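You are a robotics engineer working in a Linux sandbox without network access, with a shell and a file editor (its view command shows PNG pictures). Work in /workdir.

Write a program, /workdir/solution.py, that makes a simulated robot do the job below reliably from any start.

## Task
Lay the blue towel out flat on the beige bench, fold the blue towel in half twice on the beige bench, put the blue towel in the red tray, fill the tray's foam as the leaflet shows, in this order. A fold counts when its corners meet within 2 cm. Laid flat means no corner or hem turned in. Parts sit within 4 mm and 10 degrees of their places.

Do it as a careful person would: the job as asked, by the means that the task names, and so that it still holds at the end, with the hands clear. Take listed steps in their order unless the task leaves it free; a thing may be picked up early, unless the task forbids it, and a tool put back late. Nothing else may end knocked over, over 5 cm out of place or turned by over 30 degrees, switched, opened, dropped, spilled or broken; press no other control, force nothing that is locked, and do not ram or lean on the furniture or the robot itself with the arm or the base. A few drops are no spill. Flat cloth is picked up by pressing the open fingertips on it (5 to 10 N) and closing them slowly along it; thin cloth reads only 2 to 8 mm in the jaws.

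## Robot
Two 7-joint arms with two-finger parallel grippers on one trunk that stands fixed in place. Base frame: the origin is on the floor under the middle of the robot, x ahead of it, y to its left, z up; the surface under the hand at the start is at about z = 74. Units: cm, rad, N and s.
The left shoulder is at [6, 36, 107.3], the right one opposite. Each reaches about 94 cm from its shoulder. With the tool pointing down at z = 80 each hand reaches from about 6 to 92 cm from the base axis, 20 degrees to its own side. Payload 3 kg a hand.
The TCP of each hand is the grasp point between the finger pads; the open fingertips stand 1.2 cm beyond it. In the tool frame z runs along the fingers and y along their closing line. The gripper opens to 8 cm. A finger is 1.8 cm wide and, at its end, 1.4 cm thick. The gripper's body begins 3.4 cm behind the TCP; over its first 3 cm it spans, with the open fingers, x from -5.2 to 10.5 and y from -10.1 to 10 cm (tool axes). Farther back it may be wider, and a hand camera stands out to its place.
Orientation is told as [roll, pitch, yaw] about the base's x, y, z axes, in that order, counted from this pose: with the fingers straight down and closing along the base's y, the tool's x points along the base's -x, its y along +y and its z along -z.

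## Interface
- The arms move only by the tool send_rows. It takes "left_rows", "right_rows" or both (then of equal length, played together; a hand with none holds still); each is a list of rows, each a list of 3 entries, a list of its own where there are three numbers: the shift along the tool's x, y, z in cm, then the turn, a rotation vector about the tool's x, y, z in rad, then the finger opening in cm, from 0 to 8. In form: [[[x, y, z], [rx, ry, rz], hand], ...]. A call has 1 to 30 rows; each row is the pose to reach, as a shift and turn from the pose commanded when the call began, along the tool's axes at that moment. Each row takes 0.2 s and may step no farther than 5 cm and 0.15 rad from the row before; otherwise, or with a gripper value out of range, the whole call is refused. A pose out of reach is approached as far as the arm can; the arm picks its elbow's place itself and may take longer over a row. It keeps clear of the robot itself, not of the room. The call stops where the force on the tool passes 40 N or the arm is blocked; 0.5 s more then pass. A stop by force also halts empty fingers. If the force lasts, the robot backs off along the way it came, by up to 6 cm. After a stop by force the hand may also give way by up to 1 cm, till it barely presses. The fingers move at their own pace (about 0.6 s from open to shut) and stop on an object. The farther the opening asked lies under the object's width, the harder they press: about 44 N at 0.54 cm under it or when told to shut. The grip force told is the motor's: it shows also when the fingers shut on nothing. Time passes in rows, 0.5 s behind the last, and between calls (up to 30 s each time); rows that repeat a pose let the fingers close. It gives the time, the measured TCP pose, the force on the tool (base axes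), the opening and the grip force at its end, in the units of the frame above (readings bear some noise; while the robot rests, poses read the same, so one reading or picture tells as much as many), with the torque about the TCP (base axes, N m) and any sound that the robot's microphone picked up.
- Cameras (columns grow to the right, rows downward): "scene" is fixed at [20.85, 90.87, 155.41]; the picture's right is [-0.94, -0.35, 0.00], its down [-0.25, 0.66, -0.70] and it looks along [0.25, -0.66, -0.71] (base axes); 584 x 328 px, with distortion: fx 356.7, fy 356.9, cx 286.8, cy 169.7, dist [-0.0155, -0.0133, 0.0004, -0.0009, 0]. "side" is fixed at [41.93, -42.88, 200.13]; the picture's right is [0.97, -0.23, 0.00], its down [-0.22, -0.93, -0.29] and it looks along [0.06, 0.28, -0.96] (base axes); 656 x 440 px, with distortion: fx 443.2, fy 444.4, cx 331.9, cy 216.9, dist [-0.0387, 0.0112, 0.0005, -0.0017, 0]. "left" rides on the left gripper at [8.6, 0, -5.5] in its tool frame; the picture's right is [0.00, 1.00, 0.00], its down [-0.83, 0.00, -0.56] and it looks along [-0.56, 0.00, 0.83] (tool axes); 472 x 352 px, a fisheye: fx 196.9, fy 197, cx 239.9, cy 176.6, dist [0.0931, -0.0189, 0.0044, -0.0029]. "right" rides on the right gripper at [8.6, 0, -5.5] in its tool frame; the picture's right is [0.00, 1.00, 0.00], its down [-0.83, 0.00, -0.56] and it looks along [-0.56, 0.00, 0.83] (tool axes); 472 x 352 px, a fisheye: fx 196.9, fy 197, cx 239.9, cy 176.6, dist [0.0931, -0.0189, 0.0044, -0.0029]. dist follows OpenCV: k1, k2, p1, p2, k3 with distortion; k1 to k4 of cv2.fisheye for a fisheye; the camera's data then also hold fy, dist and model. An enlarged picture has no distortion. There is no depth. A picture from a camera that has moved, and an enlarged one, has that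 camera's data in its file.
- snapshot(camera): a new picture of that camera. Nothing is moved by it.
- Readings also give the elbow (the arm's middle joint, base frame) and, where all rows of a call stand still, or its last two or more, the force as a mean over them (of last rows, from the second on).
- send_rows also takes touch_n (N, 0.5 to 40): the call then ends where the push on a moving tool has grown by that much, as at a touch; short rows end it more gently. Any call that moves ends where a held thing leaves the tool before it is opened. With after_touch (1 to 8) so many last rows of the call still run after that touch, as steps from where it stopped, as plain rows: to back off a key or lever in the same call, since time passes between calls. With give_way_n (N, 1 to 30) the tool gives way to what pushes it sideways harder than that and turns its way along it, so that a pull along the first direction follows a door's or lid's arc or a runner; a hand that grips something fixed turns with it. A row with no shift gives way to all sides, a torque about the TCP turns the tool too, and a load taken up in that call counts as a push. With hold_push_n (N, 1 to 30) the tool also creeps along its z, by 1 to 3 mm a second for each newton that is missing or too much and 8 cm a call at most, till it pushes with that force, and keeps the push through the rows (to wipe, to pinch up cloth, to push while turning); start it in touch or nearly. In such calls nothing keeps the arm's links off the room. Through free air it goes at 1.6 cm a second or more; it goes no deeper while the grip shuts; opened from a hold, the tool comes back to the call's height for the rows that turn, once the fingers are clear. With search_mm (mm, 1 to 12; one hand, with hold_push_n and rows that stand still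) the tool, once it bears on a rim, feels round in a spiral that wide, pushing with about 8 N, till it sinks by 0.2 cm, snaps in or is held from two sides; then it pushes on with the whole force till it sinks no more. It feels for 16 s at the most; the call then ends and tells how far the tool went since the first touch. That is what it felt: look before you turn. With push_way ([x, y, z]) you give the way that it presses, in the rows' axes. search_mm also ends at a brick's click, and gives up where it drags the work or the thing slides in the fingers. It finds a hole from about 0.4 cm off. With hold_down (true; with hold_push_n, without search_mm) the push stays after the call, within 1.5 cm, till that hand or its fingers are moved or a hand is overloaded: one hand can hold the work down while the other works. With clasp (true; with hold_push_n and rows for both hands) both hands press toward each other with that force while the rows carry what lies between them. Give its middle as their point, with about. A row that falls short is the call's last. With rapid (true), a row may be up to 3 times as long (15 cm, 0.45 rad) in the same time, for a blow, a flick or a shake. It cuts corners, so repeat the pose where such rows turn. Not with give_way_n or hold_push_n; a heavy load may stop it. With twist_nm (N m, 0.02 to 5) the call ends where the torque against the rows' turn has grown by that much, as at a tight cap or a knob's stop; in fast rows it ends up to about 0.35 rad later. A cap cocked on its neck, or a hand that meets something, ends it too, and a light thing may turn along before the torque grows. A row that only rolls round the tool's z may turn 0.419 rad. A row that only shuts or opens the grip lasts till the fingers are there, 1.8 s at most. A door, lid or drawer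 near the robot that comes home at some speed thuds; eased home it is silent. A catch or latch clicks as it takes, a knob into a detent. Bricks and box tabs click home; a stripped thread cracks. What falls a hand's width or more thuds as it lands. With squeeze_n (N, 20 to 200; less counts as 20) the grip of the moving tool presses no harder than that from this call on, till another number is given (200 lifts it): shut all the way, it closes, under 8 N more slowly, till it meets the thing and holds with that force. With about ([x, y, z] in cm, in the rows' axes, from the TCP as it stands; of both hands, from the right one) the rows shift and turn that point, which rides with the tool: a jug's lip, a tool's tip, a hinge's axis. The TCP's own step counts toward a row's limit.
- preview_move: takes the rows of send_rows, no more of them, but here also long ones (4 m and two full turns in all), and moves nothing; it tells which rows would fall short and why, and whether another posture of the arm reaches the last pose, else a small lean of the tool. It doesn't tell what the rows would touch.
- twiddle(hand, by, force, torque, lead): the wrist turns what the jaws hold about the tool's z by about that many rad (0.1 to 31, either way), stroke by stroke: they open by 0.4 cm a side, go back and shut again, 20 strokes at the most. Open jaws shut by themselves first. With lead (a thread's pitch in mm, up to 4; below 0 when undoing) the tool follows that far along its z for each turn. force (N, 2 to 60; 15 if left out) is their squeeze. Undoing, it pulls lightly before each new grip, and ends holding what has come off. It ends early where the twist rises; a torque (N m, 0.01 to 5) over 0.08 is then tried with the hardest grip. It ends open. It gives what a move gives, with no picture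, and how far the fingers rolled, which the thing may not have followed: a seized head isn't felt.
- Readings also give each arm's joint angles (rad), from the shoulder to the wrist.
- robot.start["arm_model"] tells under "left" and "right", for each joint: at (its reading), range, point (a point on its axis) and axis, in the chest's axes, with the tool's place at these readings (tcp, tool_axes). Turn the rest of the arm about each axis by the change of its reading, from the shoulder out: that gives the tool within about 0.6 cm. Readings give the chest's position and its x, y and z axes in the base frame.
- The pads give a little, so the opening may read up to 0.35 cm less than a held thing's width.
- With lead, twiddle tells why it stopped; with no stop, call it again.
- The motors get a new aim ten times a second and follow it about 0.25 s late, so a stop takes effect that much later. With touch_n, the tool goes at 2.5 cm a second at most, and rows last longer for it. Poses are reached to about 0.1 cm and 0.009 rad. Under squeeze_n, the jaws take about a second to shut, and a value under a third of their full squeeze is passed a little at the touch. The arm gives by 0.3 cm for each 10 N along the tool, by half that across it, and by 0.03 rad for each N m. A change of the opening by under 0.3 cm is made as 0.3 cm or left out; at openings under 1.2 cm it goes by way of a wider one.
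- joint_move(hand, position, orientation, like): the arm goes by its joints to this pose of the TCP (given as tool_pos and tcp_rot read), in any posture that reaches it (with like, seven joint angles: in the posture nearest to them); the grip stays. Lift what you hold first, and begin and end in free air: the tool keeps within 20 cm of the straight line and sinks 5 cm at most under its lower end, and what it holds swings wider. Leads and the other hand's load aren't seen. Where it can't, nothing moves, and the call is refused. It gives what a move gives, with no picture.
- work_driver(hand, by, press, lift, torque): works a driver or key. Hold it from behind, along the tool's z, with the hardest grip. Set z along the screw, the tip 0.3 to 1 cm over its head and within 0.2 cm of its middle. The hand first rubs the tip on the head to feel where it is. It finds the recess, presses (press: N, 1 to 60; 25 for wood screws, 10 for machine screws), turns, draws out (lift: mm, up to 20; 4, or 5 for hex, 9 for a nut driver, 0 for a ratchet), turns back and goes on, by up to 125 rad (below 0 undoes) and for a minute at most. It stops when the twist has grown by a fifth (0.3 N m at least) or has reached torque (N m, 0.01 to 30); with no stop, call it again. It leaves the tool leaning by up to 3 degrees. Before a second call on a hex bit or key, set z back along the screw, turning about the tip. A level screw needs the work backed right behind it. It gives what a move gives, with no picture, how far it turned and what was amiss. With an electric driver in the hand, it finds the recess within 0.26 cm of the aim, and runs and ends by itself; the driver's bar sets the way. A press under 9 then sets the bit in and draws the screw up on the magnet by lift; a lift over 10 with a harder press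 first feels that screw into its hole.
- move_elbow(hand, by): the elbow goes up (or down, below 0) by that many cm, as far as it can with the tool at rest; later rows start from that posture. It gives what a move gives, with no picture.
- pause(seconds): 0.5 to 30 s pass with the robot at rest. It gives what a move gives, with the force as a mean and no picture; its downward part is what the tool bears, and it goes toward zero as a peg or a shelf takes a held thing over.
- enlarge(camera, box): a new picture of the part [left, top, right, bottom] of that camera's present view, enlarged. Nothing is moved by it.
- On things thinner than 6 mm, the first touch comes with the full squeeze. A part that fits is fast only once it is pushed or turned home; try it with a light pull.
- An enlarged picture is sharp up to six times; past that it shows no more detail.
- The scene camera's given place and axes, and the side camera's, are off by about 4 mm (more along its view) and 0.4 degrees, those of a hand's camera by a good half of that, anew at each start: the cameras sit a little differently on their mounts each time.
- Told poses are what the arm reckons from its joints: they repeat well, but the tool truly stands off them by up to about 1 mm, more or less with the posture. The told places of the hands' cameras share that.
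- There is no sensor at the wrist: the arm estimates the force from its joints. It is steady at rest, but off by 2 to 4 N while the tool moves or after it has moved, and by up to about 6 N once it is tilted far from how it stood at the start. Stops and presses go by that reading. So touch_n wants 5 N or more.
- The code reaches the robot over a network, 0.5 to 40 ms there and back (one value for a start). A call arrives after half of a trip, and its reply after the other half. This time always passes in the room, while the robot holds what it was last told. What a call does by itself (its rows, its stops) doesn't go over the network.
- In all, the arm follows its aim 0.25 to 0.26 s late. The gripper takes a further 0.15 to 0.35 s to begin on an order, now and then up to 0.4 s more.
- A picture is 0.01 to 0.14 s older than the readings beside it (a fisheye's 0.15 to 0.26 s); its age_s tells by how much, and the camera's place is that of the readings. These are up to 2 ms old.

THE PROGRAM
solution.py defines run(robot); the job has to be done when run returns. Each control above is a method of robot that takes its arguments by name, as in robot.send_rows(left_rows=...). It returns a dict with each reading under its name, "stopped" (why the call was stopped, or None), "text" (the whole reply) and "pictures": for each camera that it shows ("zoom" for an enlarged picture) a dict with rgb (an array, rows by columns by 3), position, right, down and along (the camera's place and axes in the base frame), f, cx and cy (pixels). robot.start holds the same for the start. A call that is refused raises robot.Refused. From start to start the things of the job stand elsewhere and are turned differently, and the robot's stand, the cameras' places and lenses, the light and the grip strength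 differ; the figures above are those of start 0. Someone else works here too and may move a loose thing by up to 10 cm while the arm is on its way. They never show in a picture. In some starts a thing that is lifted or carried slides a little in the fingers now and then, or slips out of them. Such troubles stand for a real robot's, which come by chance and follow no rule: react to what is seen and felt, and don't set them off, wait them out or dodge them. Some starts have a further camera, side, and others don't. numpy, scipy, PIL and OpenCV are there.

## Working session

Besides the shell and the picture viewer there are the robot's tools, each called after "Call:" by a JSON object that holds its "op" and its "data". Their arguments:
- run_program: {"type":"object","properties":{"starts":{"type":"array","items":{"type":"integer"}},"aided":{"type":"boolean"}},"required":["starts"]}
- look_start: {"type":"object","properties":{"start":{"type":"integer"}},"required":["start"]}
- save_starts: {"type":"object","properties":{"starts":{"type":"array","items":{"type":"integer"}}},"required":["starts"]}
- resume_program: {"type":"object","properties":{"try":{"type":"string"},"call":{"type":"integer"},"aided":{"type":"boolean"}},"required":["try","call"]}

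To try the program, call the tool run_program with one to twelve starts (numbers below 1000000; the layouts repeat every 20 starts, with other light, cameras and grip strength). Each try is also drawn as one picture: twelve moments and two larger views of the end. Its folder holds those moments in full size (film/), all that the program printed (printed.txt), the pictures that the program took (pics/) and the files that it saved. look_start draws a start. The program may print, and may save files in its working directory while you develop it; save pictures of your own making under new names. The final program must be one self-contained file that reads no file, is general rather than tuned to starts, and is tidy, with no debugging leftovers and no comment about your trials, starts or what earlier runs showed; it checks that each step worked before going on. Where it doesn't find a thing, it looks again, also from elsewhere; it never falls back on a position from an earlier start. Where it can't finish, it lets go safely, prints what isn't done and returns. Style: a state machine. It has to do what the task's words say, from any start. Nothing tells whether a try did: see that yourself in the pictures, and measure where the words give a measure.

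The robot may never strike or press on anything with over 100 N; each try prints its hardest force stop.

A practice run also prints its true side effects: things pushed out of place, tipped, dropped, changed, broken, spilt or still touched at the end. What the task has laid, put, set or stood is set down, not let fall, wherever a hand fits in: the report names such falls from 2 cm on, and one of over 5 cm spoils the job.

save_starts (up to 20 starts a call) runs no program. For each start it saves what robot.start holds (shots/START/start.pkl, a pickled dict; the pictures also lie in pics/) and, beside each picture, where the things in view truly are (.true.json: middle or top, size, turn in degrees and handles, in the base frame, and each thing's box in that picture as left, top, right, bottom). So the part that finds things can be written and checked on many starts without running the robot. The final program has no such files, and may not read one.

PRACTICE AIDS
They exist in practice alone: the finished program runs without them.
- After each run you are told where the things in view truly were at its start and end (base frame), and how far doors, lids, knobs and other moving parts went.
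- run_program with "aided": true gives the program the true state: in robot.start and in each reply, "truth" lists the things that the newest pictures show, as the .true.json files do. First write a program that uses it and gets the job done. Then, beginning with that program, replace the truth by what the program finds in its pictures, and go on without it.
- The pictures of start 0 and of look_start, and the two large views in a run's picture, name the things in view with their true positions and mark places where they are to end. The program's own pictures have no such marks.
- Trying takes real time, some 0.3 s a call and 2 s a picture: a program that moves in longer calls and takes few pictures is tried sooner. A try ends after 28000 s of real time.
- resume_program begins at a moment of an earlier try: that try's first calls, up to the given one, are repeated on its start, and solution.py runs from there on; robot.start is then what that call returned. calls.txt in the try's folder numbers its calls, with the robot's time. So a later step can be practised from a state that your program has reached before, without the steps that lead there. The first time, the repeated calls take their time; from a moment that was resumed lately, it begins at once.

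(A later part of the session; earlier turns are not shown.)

```bash
cd /workdir; ls; wc -l src/*; cat solution.py; cat devrun.py; cat build.py
```

```text
__pycache__
build.py
core.py
data
dev.py
devrun.py
exp.py
heapshow.py
kin.py
last.py
lg.sh
lib.py
main.py
mont.py
pick.py
pics
runs
shots
show.py
showlook.py
solution.py
src
st.sh
start0
sub.py
t_col.py
t_corner.py
t_foam.py
t_part.py
tmp
  162 src/0_base.py
  175 src/1_see.py
  171 src/2_rig.py
  328 src/3_parts.py
  492 src/4_towel.py
  220 src/5_job.py
 1548 total
import sys; sys.path.insert(0,'/workdir')
from devrun import *
def go(j,r):
    j.survey(); t=j.towel; rig=j.rig; j.bench.withdraw('left'); t.ready(ELBOW_OUT); e=j.bench.edge
    y=t.ledge(); print('edge',e,'y',y)
    t.sweep(pair(vec(e+14,y),99,13,SPLAY)); print(rig.joints)
    for x in (-5,-3,-1,1):
        for back in (0,-.3,-.5):
            ok=rig.feasible(**t.reachable(pair(vec(e+4,y),99,13,SPLAY),pair(vec(e+x,y),104,13,SPLAY,back),pair(vec(e+x,y),97,13,SPLAY,back)))
            print(x,back,ok,'' if ok else rig.preview[:260].replace('\n',' '))
    try: t.sweep(pair(vec(e+4,y),99,13,SPLAY),pair(vec(e-5,y),104,13,SPLAY,-.3))
    finally: r.snapshot(camera='scene'); print(rig.joints)
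def run(robot): guard(robot,go)
import sys,traceback,pickle,os
import main
from main import *
from dev import Spy
NAMES={p.name:p for p in LEAFLET_ORDER}
def mark(j):
    b,t,r=j.bench,j.towel,j.robot
    S=dict(aim={h:a.copy() for h,a in j.rig.aim.items()},trim=j.rig.trim,mount=j.rig.mount,bench={k:v for k,v in vars(b).items() if k not in('rig','parts','seated','carried')},parts={p.name:q for p,q in b.parts.items()},seated=[p.name for p in b.seated],towel=dict(centre=t.centre,lane=t.lane,hint=t.hint),job=dict(visits=j.visits,done=j.done,rim=j.rim,tried=j.tried),scene=t.scene if j.rim is not None and len(j.done)==1 else None)
    pickle.dump(S,open('state%d.pkl'%r.n,'wb')); return '@%d t%.0f'%(r.n,r.t)
def restore(j,run,n):
    S=pickle.load(open('/workdir/runs/%s_start%d/state%d.pkl'%(run,j.robot.no,n),'rb'))
    j.rig.aim,j.rig.trim,j.rig.mount=S['aim'],S['trim'],S['mount']; vars(j.bench).update(S['bench']); vars(j.towel).update(S['towel']); vars(j).update(S.get('job',{})); j.towel.scene=S.get('scene')
    j.bench.parts={NAMES[k]:q for k,q in S['parts'].items()}; j.bench.seated=[NAMES[k] for k in S['seated']]
def info(j,folds):
    r,rim,v=j.robot,j.rim,j.towel.scene; R=Rectangle(rim); r.tw('look%d'%folds); r.keep('look%d_%d'%(folds,r.n),(rim,v.rgb.astype(np.uint8),v.origin))
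    print('   neat',is_neat(v,rim,folds),R.size,'area %.0f fill %.3f gap %.1f'%(area(rim),area(rim)/R.size.prod(),R.corner_gap()),'groove %.1f %.1f'%(grooves(v,rim,1.0),grooves(v,rim,1.8)),'c',R.centre-[r.edge,j.towel.lane],'%.2f'%heading(R.u))
Job.mark=mark; Job.info=info
def guard(robot,go):
    r=Spy(robot)
    try: go(Job(r),r)
    except Setback as e: print('ABORT',e)
    except Exception: print(traceback.format_exc())
    r.report()
def variant(V):
    p='/workdir/tmp/count'; n=int(open(p).read()); open(p,'w').write(str(n+1)); print('variant',n,V[n%len(V)]); return V[n%len(V)]
import glob,sys,re
src='\n\n'.join(open(f).read().rstrip()+'\n' for f in sorted(glob.glob('/workdir/src/*.py')))
open('/workdir/main.py','w').write(src)
if 'final' in sys.argv:
    out=''.join(l for l in src.splitlines(True) if '#DEV' not in l and 'DBG' not in l)
    open('/workdir/solution.py','w').write(out)
```

```bash
cd /workdir; cat src/0_base.py src/1_see.py
```

```text
"""Spreads and folds the blue towel, stows it in the red tray and fills the tray's foam."""
import re
from collections import Counter
from contextlib import suppress
from dataclasses import dataclass
from itertools import product
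from typing import Callable

import cv2
import numpy as np
from scipy.ndimage import gaussian_filter1d, map_coordinates
from scipy.optimize import least_squares
from scipy.spatial.transform import Rotation

HANDS = ("left", "right")
SIGN = {"left": 1.0, "right": -1.0}
SHOULDER = {"left": np.array([6.0, 36.0, 107.3]), "right": np.array([6.0, -36.0, 107.3])}
DOWN = np.diag([-1.0, 1.0, -1.0])
BENCH_Z, POCKET_Z, FOAM_Z = 74.0, 74.5, 76.26
TOWEL_SIDE = 33.3


class Setback(Exception):
    """A step did not come off; the state machine decides how to go on."""


def need(condition, complaint):
    if not condition:
        raise Setback(complaint)


# ---------------------------------------------------------------- geometry

def vec(*values):
    return np.array(values, float)


AHEAD, LEFT = vec(1, 0), vec(0, 1)


def norm(v):
    return np.linalg.norm(v, axis=-1)


def unit(v):
    return np.asarray(v, float) / (norm(v)[..., None] + 1e-12)


def perp(v):
    return vec(-v[1], v[0])


def heading(v):
    return float(np.arctan2(v[1], v[0]))


def towards(angle):
    return vec(np.cos(angle), np.sin(angle))


def wrap(angle, period=2 * np.pi):
    return (angle + period / 2) % period - period / 2


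def bearing(hand, xy):
    return heading(np.asarray(xy)[:2] - SHOULDER[hand][:2])


def grid(*ranges):
    return np.stack(np.meshgrid(*ranges, indexing="ij"), -1)


def posed(points, pose):
    """Points of a thing that stands at pose [x, y, z, yaw]."""
    c, s = towards(pose[3])
    return np.asarray(points) @ np.array([[c, s, 0], [-s, c, 0], [0, 0, 1]]) + pose[:3]


def box_distance(offsets, half):
    """Signed distance from a box about the origin."""
    out = np.abs(offsets) - half
    return norm(np.maximum(out, 0)) + np.minimum(out.max(-1), 0)


def frame(yaw, lean=(0.0, 0.0)):
    """Tool axes: fingers down, turned by yaw, then leant by a level rotation vector."""
    turn = Rotation.from_rotvec([lean[0], lean[1], 0]) * Rotation.from_rotvec([0, 0, yaw])
    return turn.as_matrix() @ DOWN


def leaning(side, angle):
    """The lean that takes the gripper's body toward a side."""
    return perp(unit(side)) * angle


def way(xy=None, z=None, yaw=None, lean=None, grip=None):
    """A waypoint [x, y, z, yaw, lean x, lean y, opening]; what is left out stays as it is."""
    blank = (np.nan, np.nan)
    parts = (*(blank if xy is None else xy[:2]), z, yaw, *(blank if lean is None else lean), grip)
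    return np.array([np.nan if v is None else v for v in parts], float)


def filled(waypoint, before):
    return np.where(np.isnan(waypoint), before, waypoint)


def turned(*profile):
    """Points on a body of revolution, from (height, radius) pairs."""
    return np.array([[*(r * towards(a)), z] for z, r in profile for a in np.arange(32) * np.pi / 16])


def boxed(*profile):
    """Points round a block, from (height, half length, half width)."""
    steps = np.linspace(-1, 1, 5 + int(1.5 * profile[0][1]))
    rim = [(i, j) for i in steps for j in steps if 1 in (abs(i), abs(j))]
    return np.array([[i * a, j * b, z] for z, a, b in profile for i, j in rim])


COMPASS = np.array([towards(a) for a in np.arange(24) * np.pi / 12]).T


# ---------------------------------------------------------------- the things of the job

@dataclass(eq=False)
class Part:
    name: str
    colour: Callable        # which tints belong to its coloured portion
    marker: np.ndarray      # points on that portion
    body: np.ndarray        # points on all of it
    waist: float            # the height up to which its sides are straight
    pocket: tuple           # its place in the tray: x, y, yaw
    hole: tuple             # the pocket's radius, or its half length and half width
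    period: float = 0.0     # the turn after which it looks the same; 0 if it is round

    def width(self, twist=0.0):
        return 2 * (self.body[:, :2] @ perp(towards(twist))).max()

    @property
    def height(self):
        return self.body[:, 2].max()


OIL = Part("oil bottle", lambda u, v, w: (u > 0.6) & (v > -0.15), turned((5.95, 0.74), (7.07, 0.74), (8.6, 0.1)),
           turned((0, 1.58), (2.5, 1.58), (5, 1.58), (7.1, 0.74), (8, 0.3), (8.6, 0.1)), 5.0, (-13.5, -7.5, 0), (1.67,))
TIN = Part("grease tin", lambda u, v, w: (u < -0.62) & (v < 0.05), turned((2.8, 2.4), (3.6, 2.4)),
           turned((0, 2.35), (2.5, 2.4), (3.6, 2.4)), 3.6, (-13.0, 7.0, 0), (2.45,))
BITS = Part("bit case", lambda u, v, w: (u > 0.3) & (v < -0.25), boxed((2.42, 2.6, 1.0), (4.05, 2.6, 1.0), (4.2, 2.45, 0.85)),
            boxed((0, 2.65, 1.08), (2.5, 2.65, 1.08), (4.2, 2.65, 1.08)), 4.1, (-7.5, 0.53, np.pi / 2), (2.76, 1.19), np.pi)
LOCK = Part("threadlock bottle", lambda u, v, w: (u < -0.3) & (v > 0.42), turned((3.95, 1.15), (4.03, 1.15)),
            turned((0, 1.15), (2, 1.15), (4, 1.15), (5.8, 0.7), (7.1, 0.15)), 4.0, (-14.0, -0.37, 0), (1.22,))
COUPLING = Part("air coupling", lambda u, v, w: w < 0.72, turned((4.2, 0.6)),
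                turned((0, 0.8), (2.5, 1.03), (4.2, 1.03)), 4.1, (-7.5, -7.5, 0), (0.93,))
PLUGS = Part("earplug case", lambda u, v, w: (u > 0) & (u < 0.5) & (v > 0.3), boxed((2.82, 1.19, 1.19), (3.85, 1.19, 1.19), (4, 1.04, 1.04)),
             boxed((0, 1.28, 1.28), (2.5, 1.28, 1.28), (4, 1.28, 1.28)), 3.9, (-7.2, 8.0, 0), (1.39, 1.39), np.pi / 2)
LEAFLET_ORDER = (OIL, TIN, BITS, LOCK, COUPLING, PLUGS)
TRAY = boxed((0, 17.5, 11.5), (3, 17.5, 11.5))
COMPARTMENT = vec(6.5, 0, 0.4)
LEAFLET = np.array([[10.2 * up, along, 28.7 * up] for up in np.linspace(0, 1, 20) for along in np.linspace(0, 42, 22)])


def pocket_of(part, tray):
    return vec(*posed([*part.pocket[:2], POCKET_Z - BENCH_Z], tray), tray[3] + part.pocket[2])
# ---------------------------------------------------------------- seeing

def project(cam, points):
    """Pixels of base-frame points in a picture."""
    d = np.asarray(points, float) - cam["position"]
    x, y, z = d @ cam["right"], d @ cam["down"], d @ cam["along"]
    if cam.get("model") == "fisheye":
        r = np.hypot(x, y) + 1e-9
        t = np.arctan2(r, z)
        scale = t * np.polyval([*cam["dist"][3::-1], 1], t * t) / r
    else:
        scale = 1 / np.maximum(z, 1e-3)
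    return np.stack([cam["f"] * x * scale + cam["cx"], cam.get("fy", cam["f"]) * y * scale + cam["cy"]], -1)


class TopView:
    """A picture redrawn as a map of a level plane: columns run along x, rows along y."""

    def __init__(self, cam, centre, half, z=BENCH_Z, res=0.1):
        half = np.broadcast_to(half, 2)
        self.eye, self.origin, self.z, self.res = vec(*cam["position"]), vec(*centre[:2]) - half, z, res
        self.xy = np.stack(np.meshgrid(*(o + np.arange(0, 2 * h, res) for o, h in zip(self.origin, half))), -1)
        uv = project(cam, np.dstack([self.xy, np.full(self.xy.shape[:2], z)])).astype(np.float32)
        self.seen = ((uv > 0) & (uv < np.array(cam["rgb"].shape[1::-1]) - 1)).all(-1)
        smooth = cv2.GaussianBlur(cam["rgb"].astype(np.float32), (0, 0), 0.8)
        self.rgb = cv2.remap(smooth, uv[..., 0], uv[..., 1], cv2.INTER_LINEAR)

    def place(self, pixels):
        return self.origin + np.asarray(pixels, float) * self.res

    def cast(self, points):
        """Where points in space show on the map."""
        d = np.asarray(points, float) - self.eye
        return self.eye[:2] + d[..., :2] * (self.z - self.eye[2]) / np.minimum(d[..., 2:], -1.0)

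    def sample(self, image, points):
        pixels = (self.cast(points) - self.origin) / self.res
        return map_coordinates(image, [pixels[..., 1], pixels[..., 0]], order=1, mode="nearest")

    def silhouette(self, points, margin=0.0):
        pixels = np.clip((self.cast(points) - self.origin) / self.res, -9999, 9999).astype(np.int32)
        mask, hull = np.zeros(self.seen.shape, np.uint8), cv2.convexHull(pixels)
        cv2.fillConvexPoly(mask, hull, 1)
        cv2.polylines(mask, [hull], True, 1, 1 + int(2 * margin / self.res))
        return mask > 0

    def tint(self, paper):
        """Redness and blueness beside the bench's own colour, and brightness beside the pixel's surroundings."""
        c = self.rgb / paper + 0.08
        around = cv2.morphologyEx(c.max(-1), cv2.MORPH_CLOSE, np.ones((int(1.7 / self.res) | 1,) * 2))
        return np.log(c[..., 0] / c[..., 1]), np.log(c[..., 2] / c[..., 1]), c.max(-1) / around

    def patches(self, mask, least, speck=0.0, gap=0.0):
        """The rims of a mask's patches of at least that area, largest first."""
        mask = (mask & self.seen).astype(np.uint8)
        for operation, size in ((cv2.MORPH_OPEN, speck), (cv2.MORPH_CLOSE, gap)):
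            kernel = cv2.getStructuringElement(cv2.MORPH_ELLIPSE, (int(size / self.res) | 1,) * 2)
            mask = cv2.morphologyEx(mask, operation, kernel)
        rims = sorted(cv2.findContours(mask, cv2.RETR_LIST, cv2.CHAIN_APPROX_NONE)[0], key=cv2.contourArea)
        return [self.place(rim[:, 0]) for rim in rims[::-1] if cv2.contourArea(rim) * self.res ** 2 > least]

    def match(self, rim, shape, z, yaws):
        """The pose at height z in which a shape best fills a rim, and the mean misfit."""
        reach = (rim @ COMPASS).max(0) + self.res / 2
        level = z + shape[:, 2].mean()
        scale = (self.eye[2] - level) / (self.eye[2] - self.z)
        guess = self.eye[:2] + (rim.mean(0) - self.eye[:2]) * scale

        def misfit(p):
            return ((self.cast(posed(shape, vec(p[0], p[1], z, p[2]))) @ COMPASS).max(0) - reach) * scale

        yaw = min(yaws, key=lambda a: misfit([*guess, a]).std())
        fit = least_squares(lambda p: np.r_[misfit(p), 0.02 * (p[2] - yaw)], [*guess, yaw],
                            loss="soft_l1", f_scale=0.05, max_nfev=30)
        return vec(fit.x[0], fit.x[1], z, fit.x[2]), np.abs(fit.fun).mean()


def bench_colour(view):
    palest = view.rgb.min(-1)
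    low, high = np.percentile(palest[view.seen], [60, 80])
    return np.median(view.rgb[view.seen & (palest >= low) & (palest <= high)], 0)


def is_towel(u, v, w):
    return (u < -0.25) & (v > 0.22)


def is_tray(u, v, w):
    return (u > 0.45) & (v > -0.3)


def is_brass(u, v, w):
    """Brass, or the glare on it."""
    return (u > -0.08) & (u < 0.3) & ((v < -0.11) | (np.abs(v - 0.1) < 0.055)) & (w > 0.7)


def is_white(u, v, w):
    return np.hypot(u, v - 0.07) < 0.17


# a ring that tells a part from a speck on the bench or a shadow on the towel
PROOFS = {COUPLING: (turned((4.2, 0.85)), is_brass), LOCK: (turned((5.4, 0.45)), is_white)}


def rises(view, shade, lines, across):
    """How much a shade rises across each of the lines."""
    rise = view.sample(shade, lines + across) - view.sample(shade, lines - across)
    return 0.7 * np.median(rise, -1) + 0.3 * rise.mean(-1)


def find_edge(view, paper, farthest, depth, ys):
    """The x of the bench's front edge."""
    shade, xs = np.clip((view.rgb / paper).max(-1), 0.5, 1.0), farthest - np.arange(0, depth, 0.05)
    return xs[rises(view, shade, grid(xs, ys, [BENCH_Z])[:, :, 0], vec(0.2, 0, 0)).argmax()]


def find_bench(view, paper, tray):
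    """The bench's front edge, its left end and the pose of the leaflet's lower right corner."""
    edge = find_edge(view, paper, tray[0] - 16, 15, tray[1] + np.arange(45, 75))
    shade, ys = np.clip((view.rgb / paper).max(-1), 0.57, 1.0), tray[1] + np.arange(60, 105, 0.1)
    lines = grid(edge + np.arange(2, 22), ys, [BENCH_Z])[:, :, 0].swapaxes(0, 1)
    end = ys[rises(view, shade, lines, vec(0, -0.4, 0)).argmax()]
    v = view.tint(paper)[1]
    shade = np.clip(v, 0, 0.07) * (v < 0.2)
    feet = grid(edge + np.arange(20, 44, 0.2), [end - 25], [BENCH_Z], np.arange(-0.25, 0.25, 0.01)).reshape(-1, 4)
    line = np.outer(np.arange(-15, 10, 0.5), [0, 1, 0])
    foot = feet[rises(view, shade, np.array([posed(line, f) for f in feet]), vec(0.35, 0, 0)).argmax()]
    margin = posed(grid([0.6], np.arange(0, -36, -0.2), [0])[0, :, 0], foot)
    corner = margin[np.cumsum(view.sample(shade, margin) - 0.035).argmax()]
    return edge, end, vec(corner[0] - 0.6, corner[1], BENCH_Z, foot[3])


def find_parts(view, paper, hidden, floors):
    """Poses of the upright parts that a view shows; floors gives the height to look for each at."""
    tint, found, hidden = view.tint(paper), {}, hidden.copy()
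    for part in sorted(floors, key=lambda p: (p is COUPLING, p is not OIL)):
        yaws = np.arange(0, part.period, 0.26) if part.period else [0.0]
        rims = view.patches(part.colour(*tint) & ~hidden, 0.6, speck=0.25, gap=0.1 if part is COUPLING else 0.4)
        fits = [view.match(rim, part.marker, floors[part], yaws) for rim in rims if np.ptp(rim, axis=0).max() < 12]
        if part in PROOFS:
            ring, colour = PROOFS[part]
            fits = [fit for fit in fits if colour(*(view.sample(c, posed(ring, fit[0])) for c in tint)).mean() > 0.6]
        pose, misfit = min(fits, key=lambda fit: fit[1], default=(None, np.inf))
        if misfit < 0.1 + 0.004 * (view.eye[2] - BENCH_Z):
            found[part] = pose
            hidden |= view.silhouette(posed(part.body, pose), 0.3)
        globals().get('DBG', lambda *a: 0)(part, pose, misfit)
    return found


def pocket_distance(part, xy, tray):
    """Signed distance of level points from a pocket's wall."""
    pocket = pocket_of(part, tray)
    along = towards(pocket[3])
    offsets = (xy - pocket[:2]) @ np.array([along, perp(along)]).T
    return box_distance(offsets, part.hole) if part.period else norm(offsets) - part.hole[0]


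def pocket_rays(view, tray, parts):
    """For each empty pocket in view, the sight lines that graze what shows of its yellow floor."""
    yellow = view.rgb[..., :2].min(-1) - view.rgb[..., 2]
    rays = {}
    for part in parts:
        near = (pocket_distance(part, view.xy, tray) < 0.8) & view.seen
        floor = yellow[near & (yellow > 12)]
        if floor.size * view.res ** 2 > 0.4:
            for rim in view.patches(near & (yellow > 0.45 * np.median(floor)), 0.3)[:1]:
                rays[part] = np.c_[rim, np.full(len(rim), view.z)][::2] - view.eye
    return rays


def pocket_misfit(eye, rays, tray):
    """How far such sight lines miss their pocket's rim or the foot of its wall."""
    return np.concatenate([np.maximum(*(pocket_distance(part, (eye + r * (z - eye[2]) / r[:, 2:])[:, :2], tray)
                                        for z in (FOAM_Z, POCKET_Z))) for part, r in rays.items()])
```

```bash
cd /workdir; cat src/2_rig.py; cat src/5_job.py
```

```text
# ---------------------------------------------------------------- the arms

class Rig:
    """The two arms, moved through waypoints in the base frame."""

    def __init__(self, robot):
        self.robot = robot
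        self.pos, self.axes, self.aim, self.width, self.force, self.joints = {}, {}, {}, {}, {}, {}
        self.mount, self.text = {}, ""
        self.read(robot.start)
        for h in HANDS:
            self.aim[h] = self.measured(h, min(8.0, self.width[h]))
            cam, back = dict(robot.start["pictures"][h]), self.axes[h].T
            cam["position"] = back @ (cam["position"] - self.pos[h])
            cam.update({k: back @ cam[k] for k in ("right", "down", "along")})
            self.mount[h] = cam
        self.trim = {h: np.zeros(6) for h in HANDS}

    def read(self, reply):
        self.text = reply.get("text", "")
        for h in HANDS:
            self.pos[h] = vec(*reply[h + "_tool_pos"])
            self.axes[h] = Rotation.from_euler("xyz", reply[h + "_tcp_rot"]).as_matrix() @ DOWN
            self.width[h] = reply[h + "_gripper_width"]
            self.force[h] = vec(*reply.get(h + "_mean force", reply[h + "_ft_force"]))
            self.joints[h] = vec(*reply[h + "_joint angles"])

    def measured(self, hand, grip, about=None):
        """Where a hand is, as a waypoint; of the yaws that fit, the one nearest to about or to the wrist's turn."""
        along = self.axes[hand][:, 2]
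        lean = unit(vec(along[1], -along[0])) * np.arccos(np.clip(-along[2], -1, 1))
        yaw = heading((frame(0, lean) @ DOWN).T @ self.axes[hand] @ DOWN[:, 0])
        if about is None:
            about = bearing(hand, self.pos[hand]) + SIGN[hand] * self.joints[hand][6]
        return vec(*self.pos[hand], about + wrap(yaw - about), *lean, grip)

    def rows(self, paths, step, turn):
        """Poses in small steps through each hand's waypoints, the hands keeping time."""
        paths = {h: list(np.atleast_2d(w)) for h, w in paths.items()}
        rows = {h: [self.aim[h]] for h in paths}
        for i in range(max(map(len, paths.values()))):
            goals = {h: filled(w[min(i, len(w) - 1)], rows[h][-1]) for h, w in paths.items()}
            count = max(max(norm(d[:3]) / step, np.hypot(d[3], norm(d[4:6])) / turn + 0.05)
                        for d in (goals[h] - rows[h][-1] for h in paths))
            for h in paths:
                line = np.linspace(rows[h][-1], goals[h], int(np.ceil(count)) + 1)[1:]
                line[:, 6] = goals[h][6]
                rows[h].extend(line)
        return {h: poses[1:] for h, poses in rows.items()}

    def feasible(self, **paths):
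        """Whether the arms could run through waypoints without falling short."""
        rows = {h + "_rows": self.relative(h, poses) for h, poses in self.rows(paths, 10, 0.5).items()}
        self.preview = self.robot.preview_move(**rows)["text"]
        return "fall short" not in self.preview

    def attempt(self, step=4.5, turn=0.145, hold=0, options=None, **paths):
        """Runs the hands through their waypoints, together; tells whether they got to the last."""
        rows = {h: poses + poses[-1:] * hold for h, poses in self.rows(paths, step, turn).items()}
        return all(self.send({h: rows[h][first:first + 30] for h in paths}, options or {})
                   for first in range(0, len(next(iter(rows.values()))), 30))

    def move(self, **arguments):
        need(self.attempt(**arguments), "a move was cut short")

    def rub(self, step=4.5, hold=0, options=None, **paths):
        """Runs a short, light move in touch with the bench, going on from where a passing jolt stopped it."""
        rows = {h: poses + poses[-1:] * hold for h, poses in self.rows(paths, step, 0.145).items()}
        for _ in range(8):
            if self.attempt(options=options, **rows):
                return
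            stop = re.search(r"stopped in row (\d+)", self.text)
            if not stop or max(norm(self.force[h]) for h in rows) > 25:
                return
            rows = {h: poses[min(int(stop[1]), len(poses)) - 1:] for h, poses in rows.items()}

    def send(self, poses, options):
        reply = self.robot.send_rows(**{h + "_rows": self.relative(h, p) for h, p in poses.items()}, **options)
        self.read(reply)
        cut = reply["stopped"] or "approached as far" in reply["text"]
        for h, p in poses.items():
            self.aim[h] = self.measured(h, p[-1][6]) if cut or "hold_push_n" in options else p[-1]
        return not cut

    def relative(self, hand, poses):
        aim = self.aim[hand]
        back = frame(aim[3], aim[4:6]).T
        return [[(back @ (p[:3] - aim[:3])).tolist(),
                 Rotation.from_matrix(back @ frame(p[3], p[4:6])).as_rotvec().tolist(), float(p[6])] for p in poses]

    def fingers(self, options=None, **openings):
        """Rows that only work the grippers."""
        return self.attempt(options=options, **{h: [way(grip=g) for g in np.atleast_1d(gs)] for h, gs in openings.items()})

    def posture(self, hand, goal, like):
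        """Takes a hand to a waypoint with its joints near the given ones."""
        angles = Rotation.from_matrix(frame(goal[3], goal[4:6]) @ DOWN).as_euler("xyz")
        self.read(self.robot.joint_move(hand=hand, position=goal[:3].tolist(), orientation=angles.tolist(), like=list(like)))
        self.aim[hand] = self.measured(hand, self.aim[hand][6], goal[3])

    def trimmed(self, hand, cam, trim):
        """A hand's picture with its camera's place corrected by a shift and a turn in the tool's axes."""
        axes = self.axes[hand]
        turn = Rotation.from_rotvec(axes @ trim[3:]).as_matrix()
        return dict(cam, position=cam["position"] + axes @ trim[:3], **{k: turn @ cam[k] for k in ("right", "down", "along")})

    def shoot(self, hand, centre, half, z=BENCH_Z):
        """An enlarged picture of a patch of a level plane, from a hand's camera."""
        hx, hy = np.broadcast_to(half, 2)
        patch = grid(centre[0] + vec(-hx, 0, hx), centre[1] + vec(-hy, 0, hy), [z]).reshape(-1, 3)
        uv = project(self.mount[hand], (patch - self.pos[hand]) @ self.axes[hand])
        size = np.array(self.mount[hand]["rgb"].shape[1::-1])
        low = np.clip(uv.min(0), 0, size - 20)
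        high = np.clip(uv.max(0), low + 20, size)
        cam = self.robot.enlarge(camera=hand, box=[int(v) for v in (*low, *high)])["pictures"]["zoom"]
        return self.trimmed(hand, cam, self.trim[hand])

    def look(self, hand, centre, half, z=BENCH_Z, res=0.1):
        return TopView(self.shoot(hand, centre, half, z), centre, np.add(half, 2), z, res)

    def overhead(self, hand, xy, height, pitch=0.3):
        """The waypoint that puts a hand's camera over xy, or as near to that as it reaches."""
        p = vec(xy[0], xy[1], height) - frame(0, (0, pitch)) @ self.mount[hand]["position"]
        pose = way(p, p[2], 0, (0, pitch), 8)
        while norm(stretch_of(hand, pose)) > 70:
            pose[:2] += unit(SHOULDER[hand][:2] - pose[:2])
            pose[5] = max(pose[5] - 0.03, 0)
        return pose


def room(pose, obstacles):
    """The least distance between the gripper, at a waypoint, and some points."""
    q, gap = (obstacles - pose[:3]) @ frame(pose[3], pose[4:6]), pose[6] / 2
    boxes = (((0, 0, -13.4), (3.8, 10.1, 10)), ((2.65, 0, -13.4), (7.85, 5.5, 10)),
             ((0, 0, -2.1), (1.1, gap + 2.6, 1.3)), ((0, 0, 0.2), (0.9, gap + 1.5, 1.0)))
    return min(box_distance(q - middle, half).min(initial=20) for middle, half in boxes)


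def shell(pose):
    """Points on the gripper's body at a waypoint."""
    housing, camera = (grid(xs, np.linspace(-y, y, 7), [-3.4, -8, -13]).reshape(-1, 3) for xs, y in (([-3.8, 0, 3.8], 10), ([-5.2, 7, 10.5], 5.5)))
    return np.vstack([housing, camera]) @ frame(pose[3], pose[4:6]).T + pose[:3]


def stretch_of(hand, pose):
    """From an arm's shoulder to its wrist, at a waypoint."""
    along, back = frame(pose[3], pose[4:6])[:, 2], SHOULDER[hand] - pose[:3]
    return 8.8 * unit(back - along * (back @ along)) - 21.1 * along - back


def in_reach(hand, pose, least=24, homeward=None):
    """A waypoint, leant as much as it takes for the arm to be neither at full stretch nor folded up."""
    pose, homeward = pose.copy(), SHOULDER[hand][:2] - pose[:2] if homeward is None else homeward
    for _ in range(20):
        span = norm(stretch_of(hand, pose))
        if least < span < 71.3:
            break
        pose[4:6] += leaning(homeward, 0.04 if span > 50 else -0.04)
    return pose


def strain(hand, pose):
    """A penalty for a waypoint near the limits of an arm with its elbow up."""
    stretch, level = stretch_of(hand, pose), pose[3] - bearing(hand, pose)
    span, length = norm(stretch[:2]), norm(stretch)
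    dip = 0.21 + np.arccos(min((length ** 2 + 475) / (78.6 * length), 1)) - np.arctan2(stretch[2], span)
    forearm = vec(*unit(stretch[:2]) * np.cos(dip), -np.sin(dip)) @ frame(pose[3], pose[4:6])
    roll = wrap(np.arctan2(-forearm[1], -forearm[0]) - level)
    turn, bend = SIGN[hand] * (level + wrap(roll, np.pi)), np.arccos(forearm[2]) * np.cos(roll)
    return (0.05 * abs(turn) + 20 * max(0, turn - 1.7, -3.3 - turn) + 12 * max(0, 0.15 - bend)
            + 0.3 * max(0, 24 - span) + 2 * max(0, length - 68))
# ---------------------------------------------------------------- the job

STEPS = ("lay the towel flat", "fold it twice", "put it in the tray", "fill the foam", "put the tray back")

# state: (how often it may be entered, where to go on after a setback in it)
STATES = {
    "survey": (3, "survey"),
    "clear": (8, "clear"),
    "make_room": (12, "make_room"),
    "assess": (40, "make_room"),
    "spread": (12, "make_room"),
    "draw_out": (14, "make_room"),
    "shake_out": (10, "make_room"),
    "fold_once": (7, "make_room"),
    "fold_twice": (7, "make_room"),
    "stow": (6, "make_room"),
    "dock": (10, "dock"),
    "fill": (20, "dock"),
    "tidy": (3, "tidy"),
}


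class Job:
    """The state machine: each state does its step, checks it and names the next state."""

    def __init__(self, robot):
        self.robot, self.rig = robot, Rig(robot)
        self.bench = Bench(self.rig)
        self.towel = Towel(self.rig, self.bench)
        self.visits, self.misses, self.done, self.rim = Counter(), Counter(), set(), None
        self.tried = []

    def run(self, state="survey"):
        while state:
            limit, fallback = STATES[state]
            self.visits[state] += 1
            if self.visits[state] > limit:
                print(f"Giving up on '{state}'.")
                state = None if state in ("survey", "tidy") else "tidy"
                continue
            try:
                print('>>', state, self.mark()) #DEV
                state = getattr(self, state)()
            except (Setback, self.robot.Refused) as trouble:
                print(f"Setback in '{state}': {trouble}")
                self.let_go()
                state = fallback
        undone = [step for step in STEPS if step not in self.done]
        print("Not done: " + "; ".join(undone) if undone else "The job is done.")

    def let_go(self):
        """Puts down whatever is held and takes the open hands up."""
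        rig, bench = self.rig, self.bench
        with suppress(Setback, self.robot.Refused):
            if bench.carried and rig.width[bench.carried[0]] > 1:
                bench.set_down(*bench.carried)
            elif not bench.carried and self.towel.lane is not None:
                self.towel.put_down()
        bench.carried = None
        for hand in HANDS:
            with suppress(self.robot.Refused):
                rig.fingers(**{hand: [min(8, max(rig.aim[hand][6], rig.width[hand] + 1.5, 3))] * 3})
                rig.attempt(**{hand: in_reach(hand, filled(way(z=max(88, rig.aim[hand][2])), rig.aim[hand]))})

    # ----- making ready

    def survey(self):
        self.bench.survey()
        self.towel.lane = self.bench.home[1] + 23.7
        self.towel.centre = self.towel.hint = vec(self.bench.edge + 22, self.towel.lane + 7)
        return "clear"

    def in_the_way(self, part, pose):
        return pose[1] - part.width() / 2 < self.bench.home[1] + 53

    def clear(self):
        """Stands the parts that are in the towel's way farther off."""
        bench = self.bench
        if self.visits["clear"] > 1:
            self.towel.ready(ELBOW_UP)
        bench.find_loose(bench.loose())
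        while True:
            blocking = [part for part, pose in bench.parts.items() if self.in_the_way(part, pose)]
            if not blocking:
                bench.withdraw("left")
                return "make_room"
            part = max(blocking, key=lambda p: p.height - 3 * self.misses[p])
            self.misses[part] += 1
            bench.shift("left", part, bench.free_spot("left", part, (bench.edge + 4, bench.leaflet[0] - 7), (bench.home[1] + 57, bench.end - 4)))
            self.misses[part] = 0

    def make_room(self):
        """Has the tray a little to the right, and the arms ready for the towel."""
        bench, aside = self.bench, self.bench.home - vec(0, 7, 0, 0)
        if norm(bench.tray[:2] - aside[:2]) > 1.5:
            if self.visits["make_room"] > 1:
                self.towel.ready(ELBOW_UP)
            bench.slide_tray(aside)
        bench.heap = bench.heap[:0]
        self.towel.ready(ELBOW_OUT)
        return "assess"

    # ----- the towel

    def look(self, folds):
        """Looks at the towel; tells whether it lies neatly with so many folds."""
        self.rim = self.towel.view(*((13, 105) if folds == 2 else (21, 116)))
        self.info(folds) #DEV
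        return is_neat(self.towel.scene, self.rim, folds)

    def juts(self):
        """Whether the doubled towel lies as the second fold needs it, with its near right corner over the bench's edge."""
        box = Rectangle(self.rim)
        return box.size[0] > box.size[1] and heading(box.u) < -0.1 and self.bench.edge - self.rim[:, 0].min() > 0.7

    def assess(self):
        """Takes up the folding where it stopped, or chooses what brings the towel nearer to lying flat."""
        flat, box = self.look(0), Rectangle(self.rim)
        if STEPS[0] in self.done and is_neat(self.towel.scene, self.rim, 2) and self.misses["stow"] < 3:
            self.misses["stow"] += 1
            self.done.add(STEPS[1])
            return "stow"
        if STEPS[0] in self.done and is_neat(self.towel.scene, self.rim, 1) and self.juts() and self.misses["fold"] < 2:
            self.misses["fold"] += 1
            return "fold_twice"
        self.done -= set(STEPS[:3])
        self.misses["stow"] = self.misses["fold"] = 0
        near = box.centre[0] - box.size[0] / 2 - self.bench.edge
        if flat and abs(box.centre[1] - self.towel.lane) < 4 and near < 6:
            self.done.add(STEPS[0])
            self.tried = []
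            return "fold_once"
        if box.size[1] > 25 and area(self.rim) > 450 and near < 1 and self.tried[-2:] != ["draw_out"] * 2:
            state = "draw_out"
        elif area(self.rim) < 320 and self.visits["fold_twice"] and "shake_out" not in self.tried[-1:]:
            state = "shake_out"
        else:
            state = "shake_out" if self.tried[-2:] == ["spread"] * 2 else "spread"
        self.tried.append(state)
        return state

    def spread(self):
        """Takes the likeliest hem; of a towel that keeps a corner turned in, one that ends at that corner."""
        candidates = hems(self.rim)[:4]
        if area(self.rim) > 0.95 * TOWEL_SIDE ** 2:
            self.misses["flat"] += 1
            candidates = candidates if self.misses["flat"] % 2 else candidates[::-1]
        choice = self.towel.hem_grasps(self.rim, candidates)
        if not choice:
            self.tried.append("shake_out")
            return "shake_out"
        self.towel.spread(*choice)
        return "assess"

    def draw_out(self):
        self.towel.draw_out(self.rim)
        return "assess"

    def shake_out(self):
        self.towel.shake_out(self.rim)
        return "assess"

    def fold_once(self):
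        self.towel.fold_once(self.rim)
        need(self.look(1), "the first fold is not neat")
        return "fold_twice"

    def fold_twice(self):
        self.towel.fold_twice(self.rim)
        need(self.look(2), "the second fold is not neat")
        self.done.add(STEPS[1])
        return "stow"

    def stow(self):
        bench = self.bench
        bench.slide_tray(bench.berth())
        need(self.look(2), "the folded towel was disturbed")
        self.towel.stow(self.rim)
        self.look(2)
        inside = box_distance((self.rim - posed(COMPARTMENT, bench.tray)[:2]) @ posed(np.eye(3), bench.tray * [0, 0, 0, 1])[:2, :2].T, (11.1, 10.7))
        print('  inside %.1f' % inside.max(), 'groove %.1f' % grooves(self.towel.scene, self.rim, 2.2)) #DEV
        need(inside.max() < 5, "the towel is not in the tray")
        if inside.max() < 0.5 and grooves(self.towel.scene, self.rim, 2.2) < 6:
            self.done.add(STEPS[2])
        return "dock"

    # ----- the foam

    def dock(self):
        """Brings the foam within the left hand's reach, and finds it and the parts that are still to go in."""
        bench = self.bench
        self.towel.ready(ELBOW_UP)
        bench.withdraw("left")
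        bench.slide_tray(bench.dock())
        bench.find_loose(bench.loose())
        bench.gauge_foam("left")
        return "fill"

    def fill(self):
        bench = self.bench
        part = bench.loose()[0]
        bench.insert("left", part)
        bench.seating_error("left", part)
        if bench.loose():
            return "fill"
        self.done.add(STEPS[3])
        return "tidy"

    def tidy(self):
        """Slides the tray back to where it stood and takes the hands away."""
        bench = self.bench
        if STEPS[3] not in self.done:
            self.towel.ready(ELBOW_UP)
        bench.withdraw("left")
        bench.slide_tray(bench.home)
        self.done.add(STEPS[4])


def run(robot):
    Job(robot).run()
```

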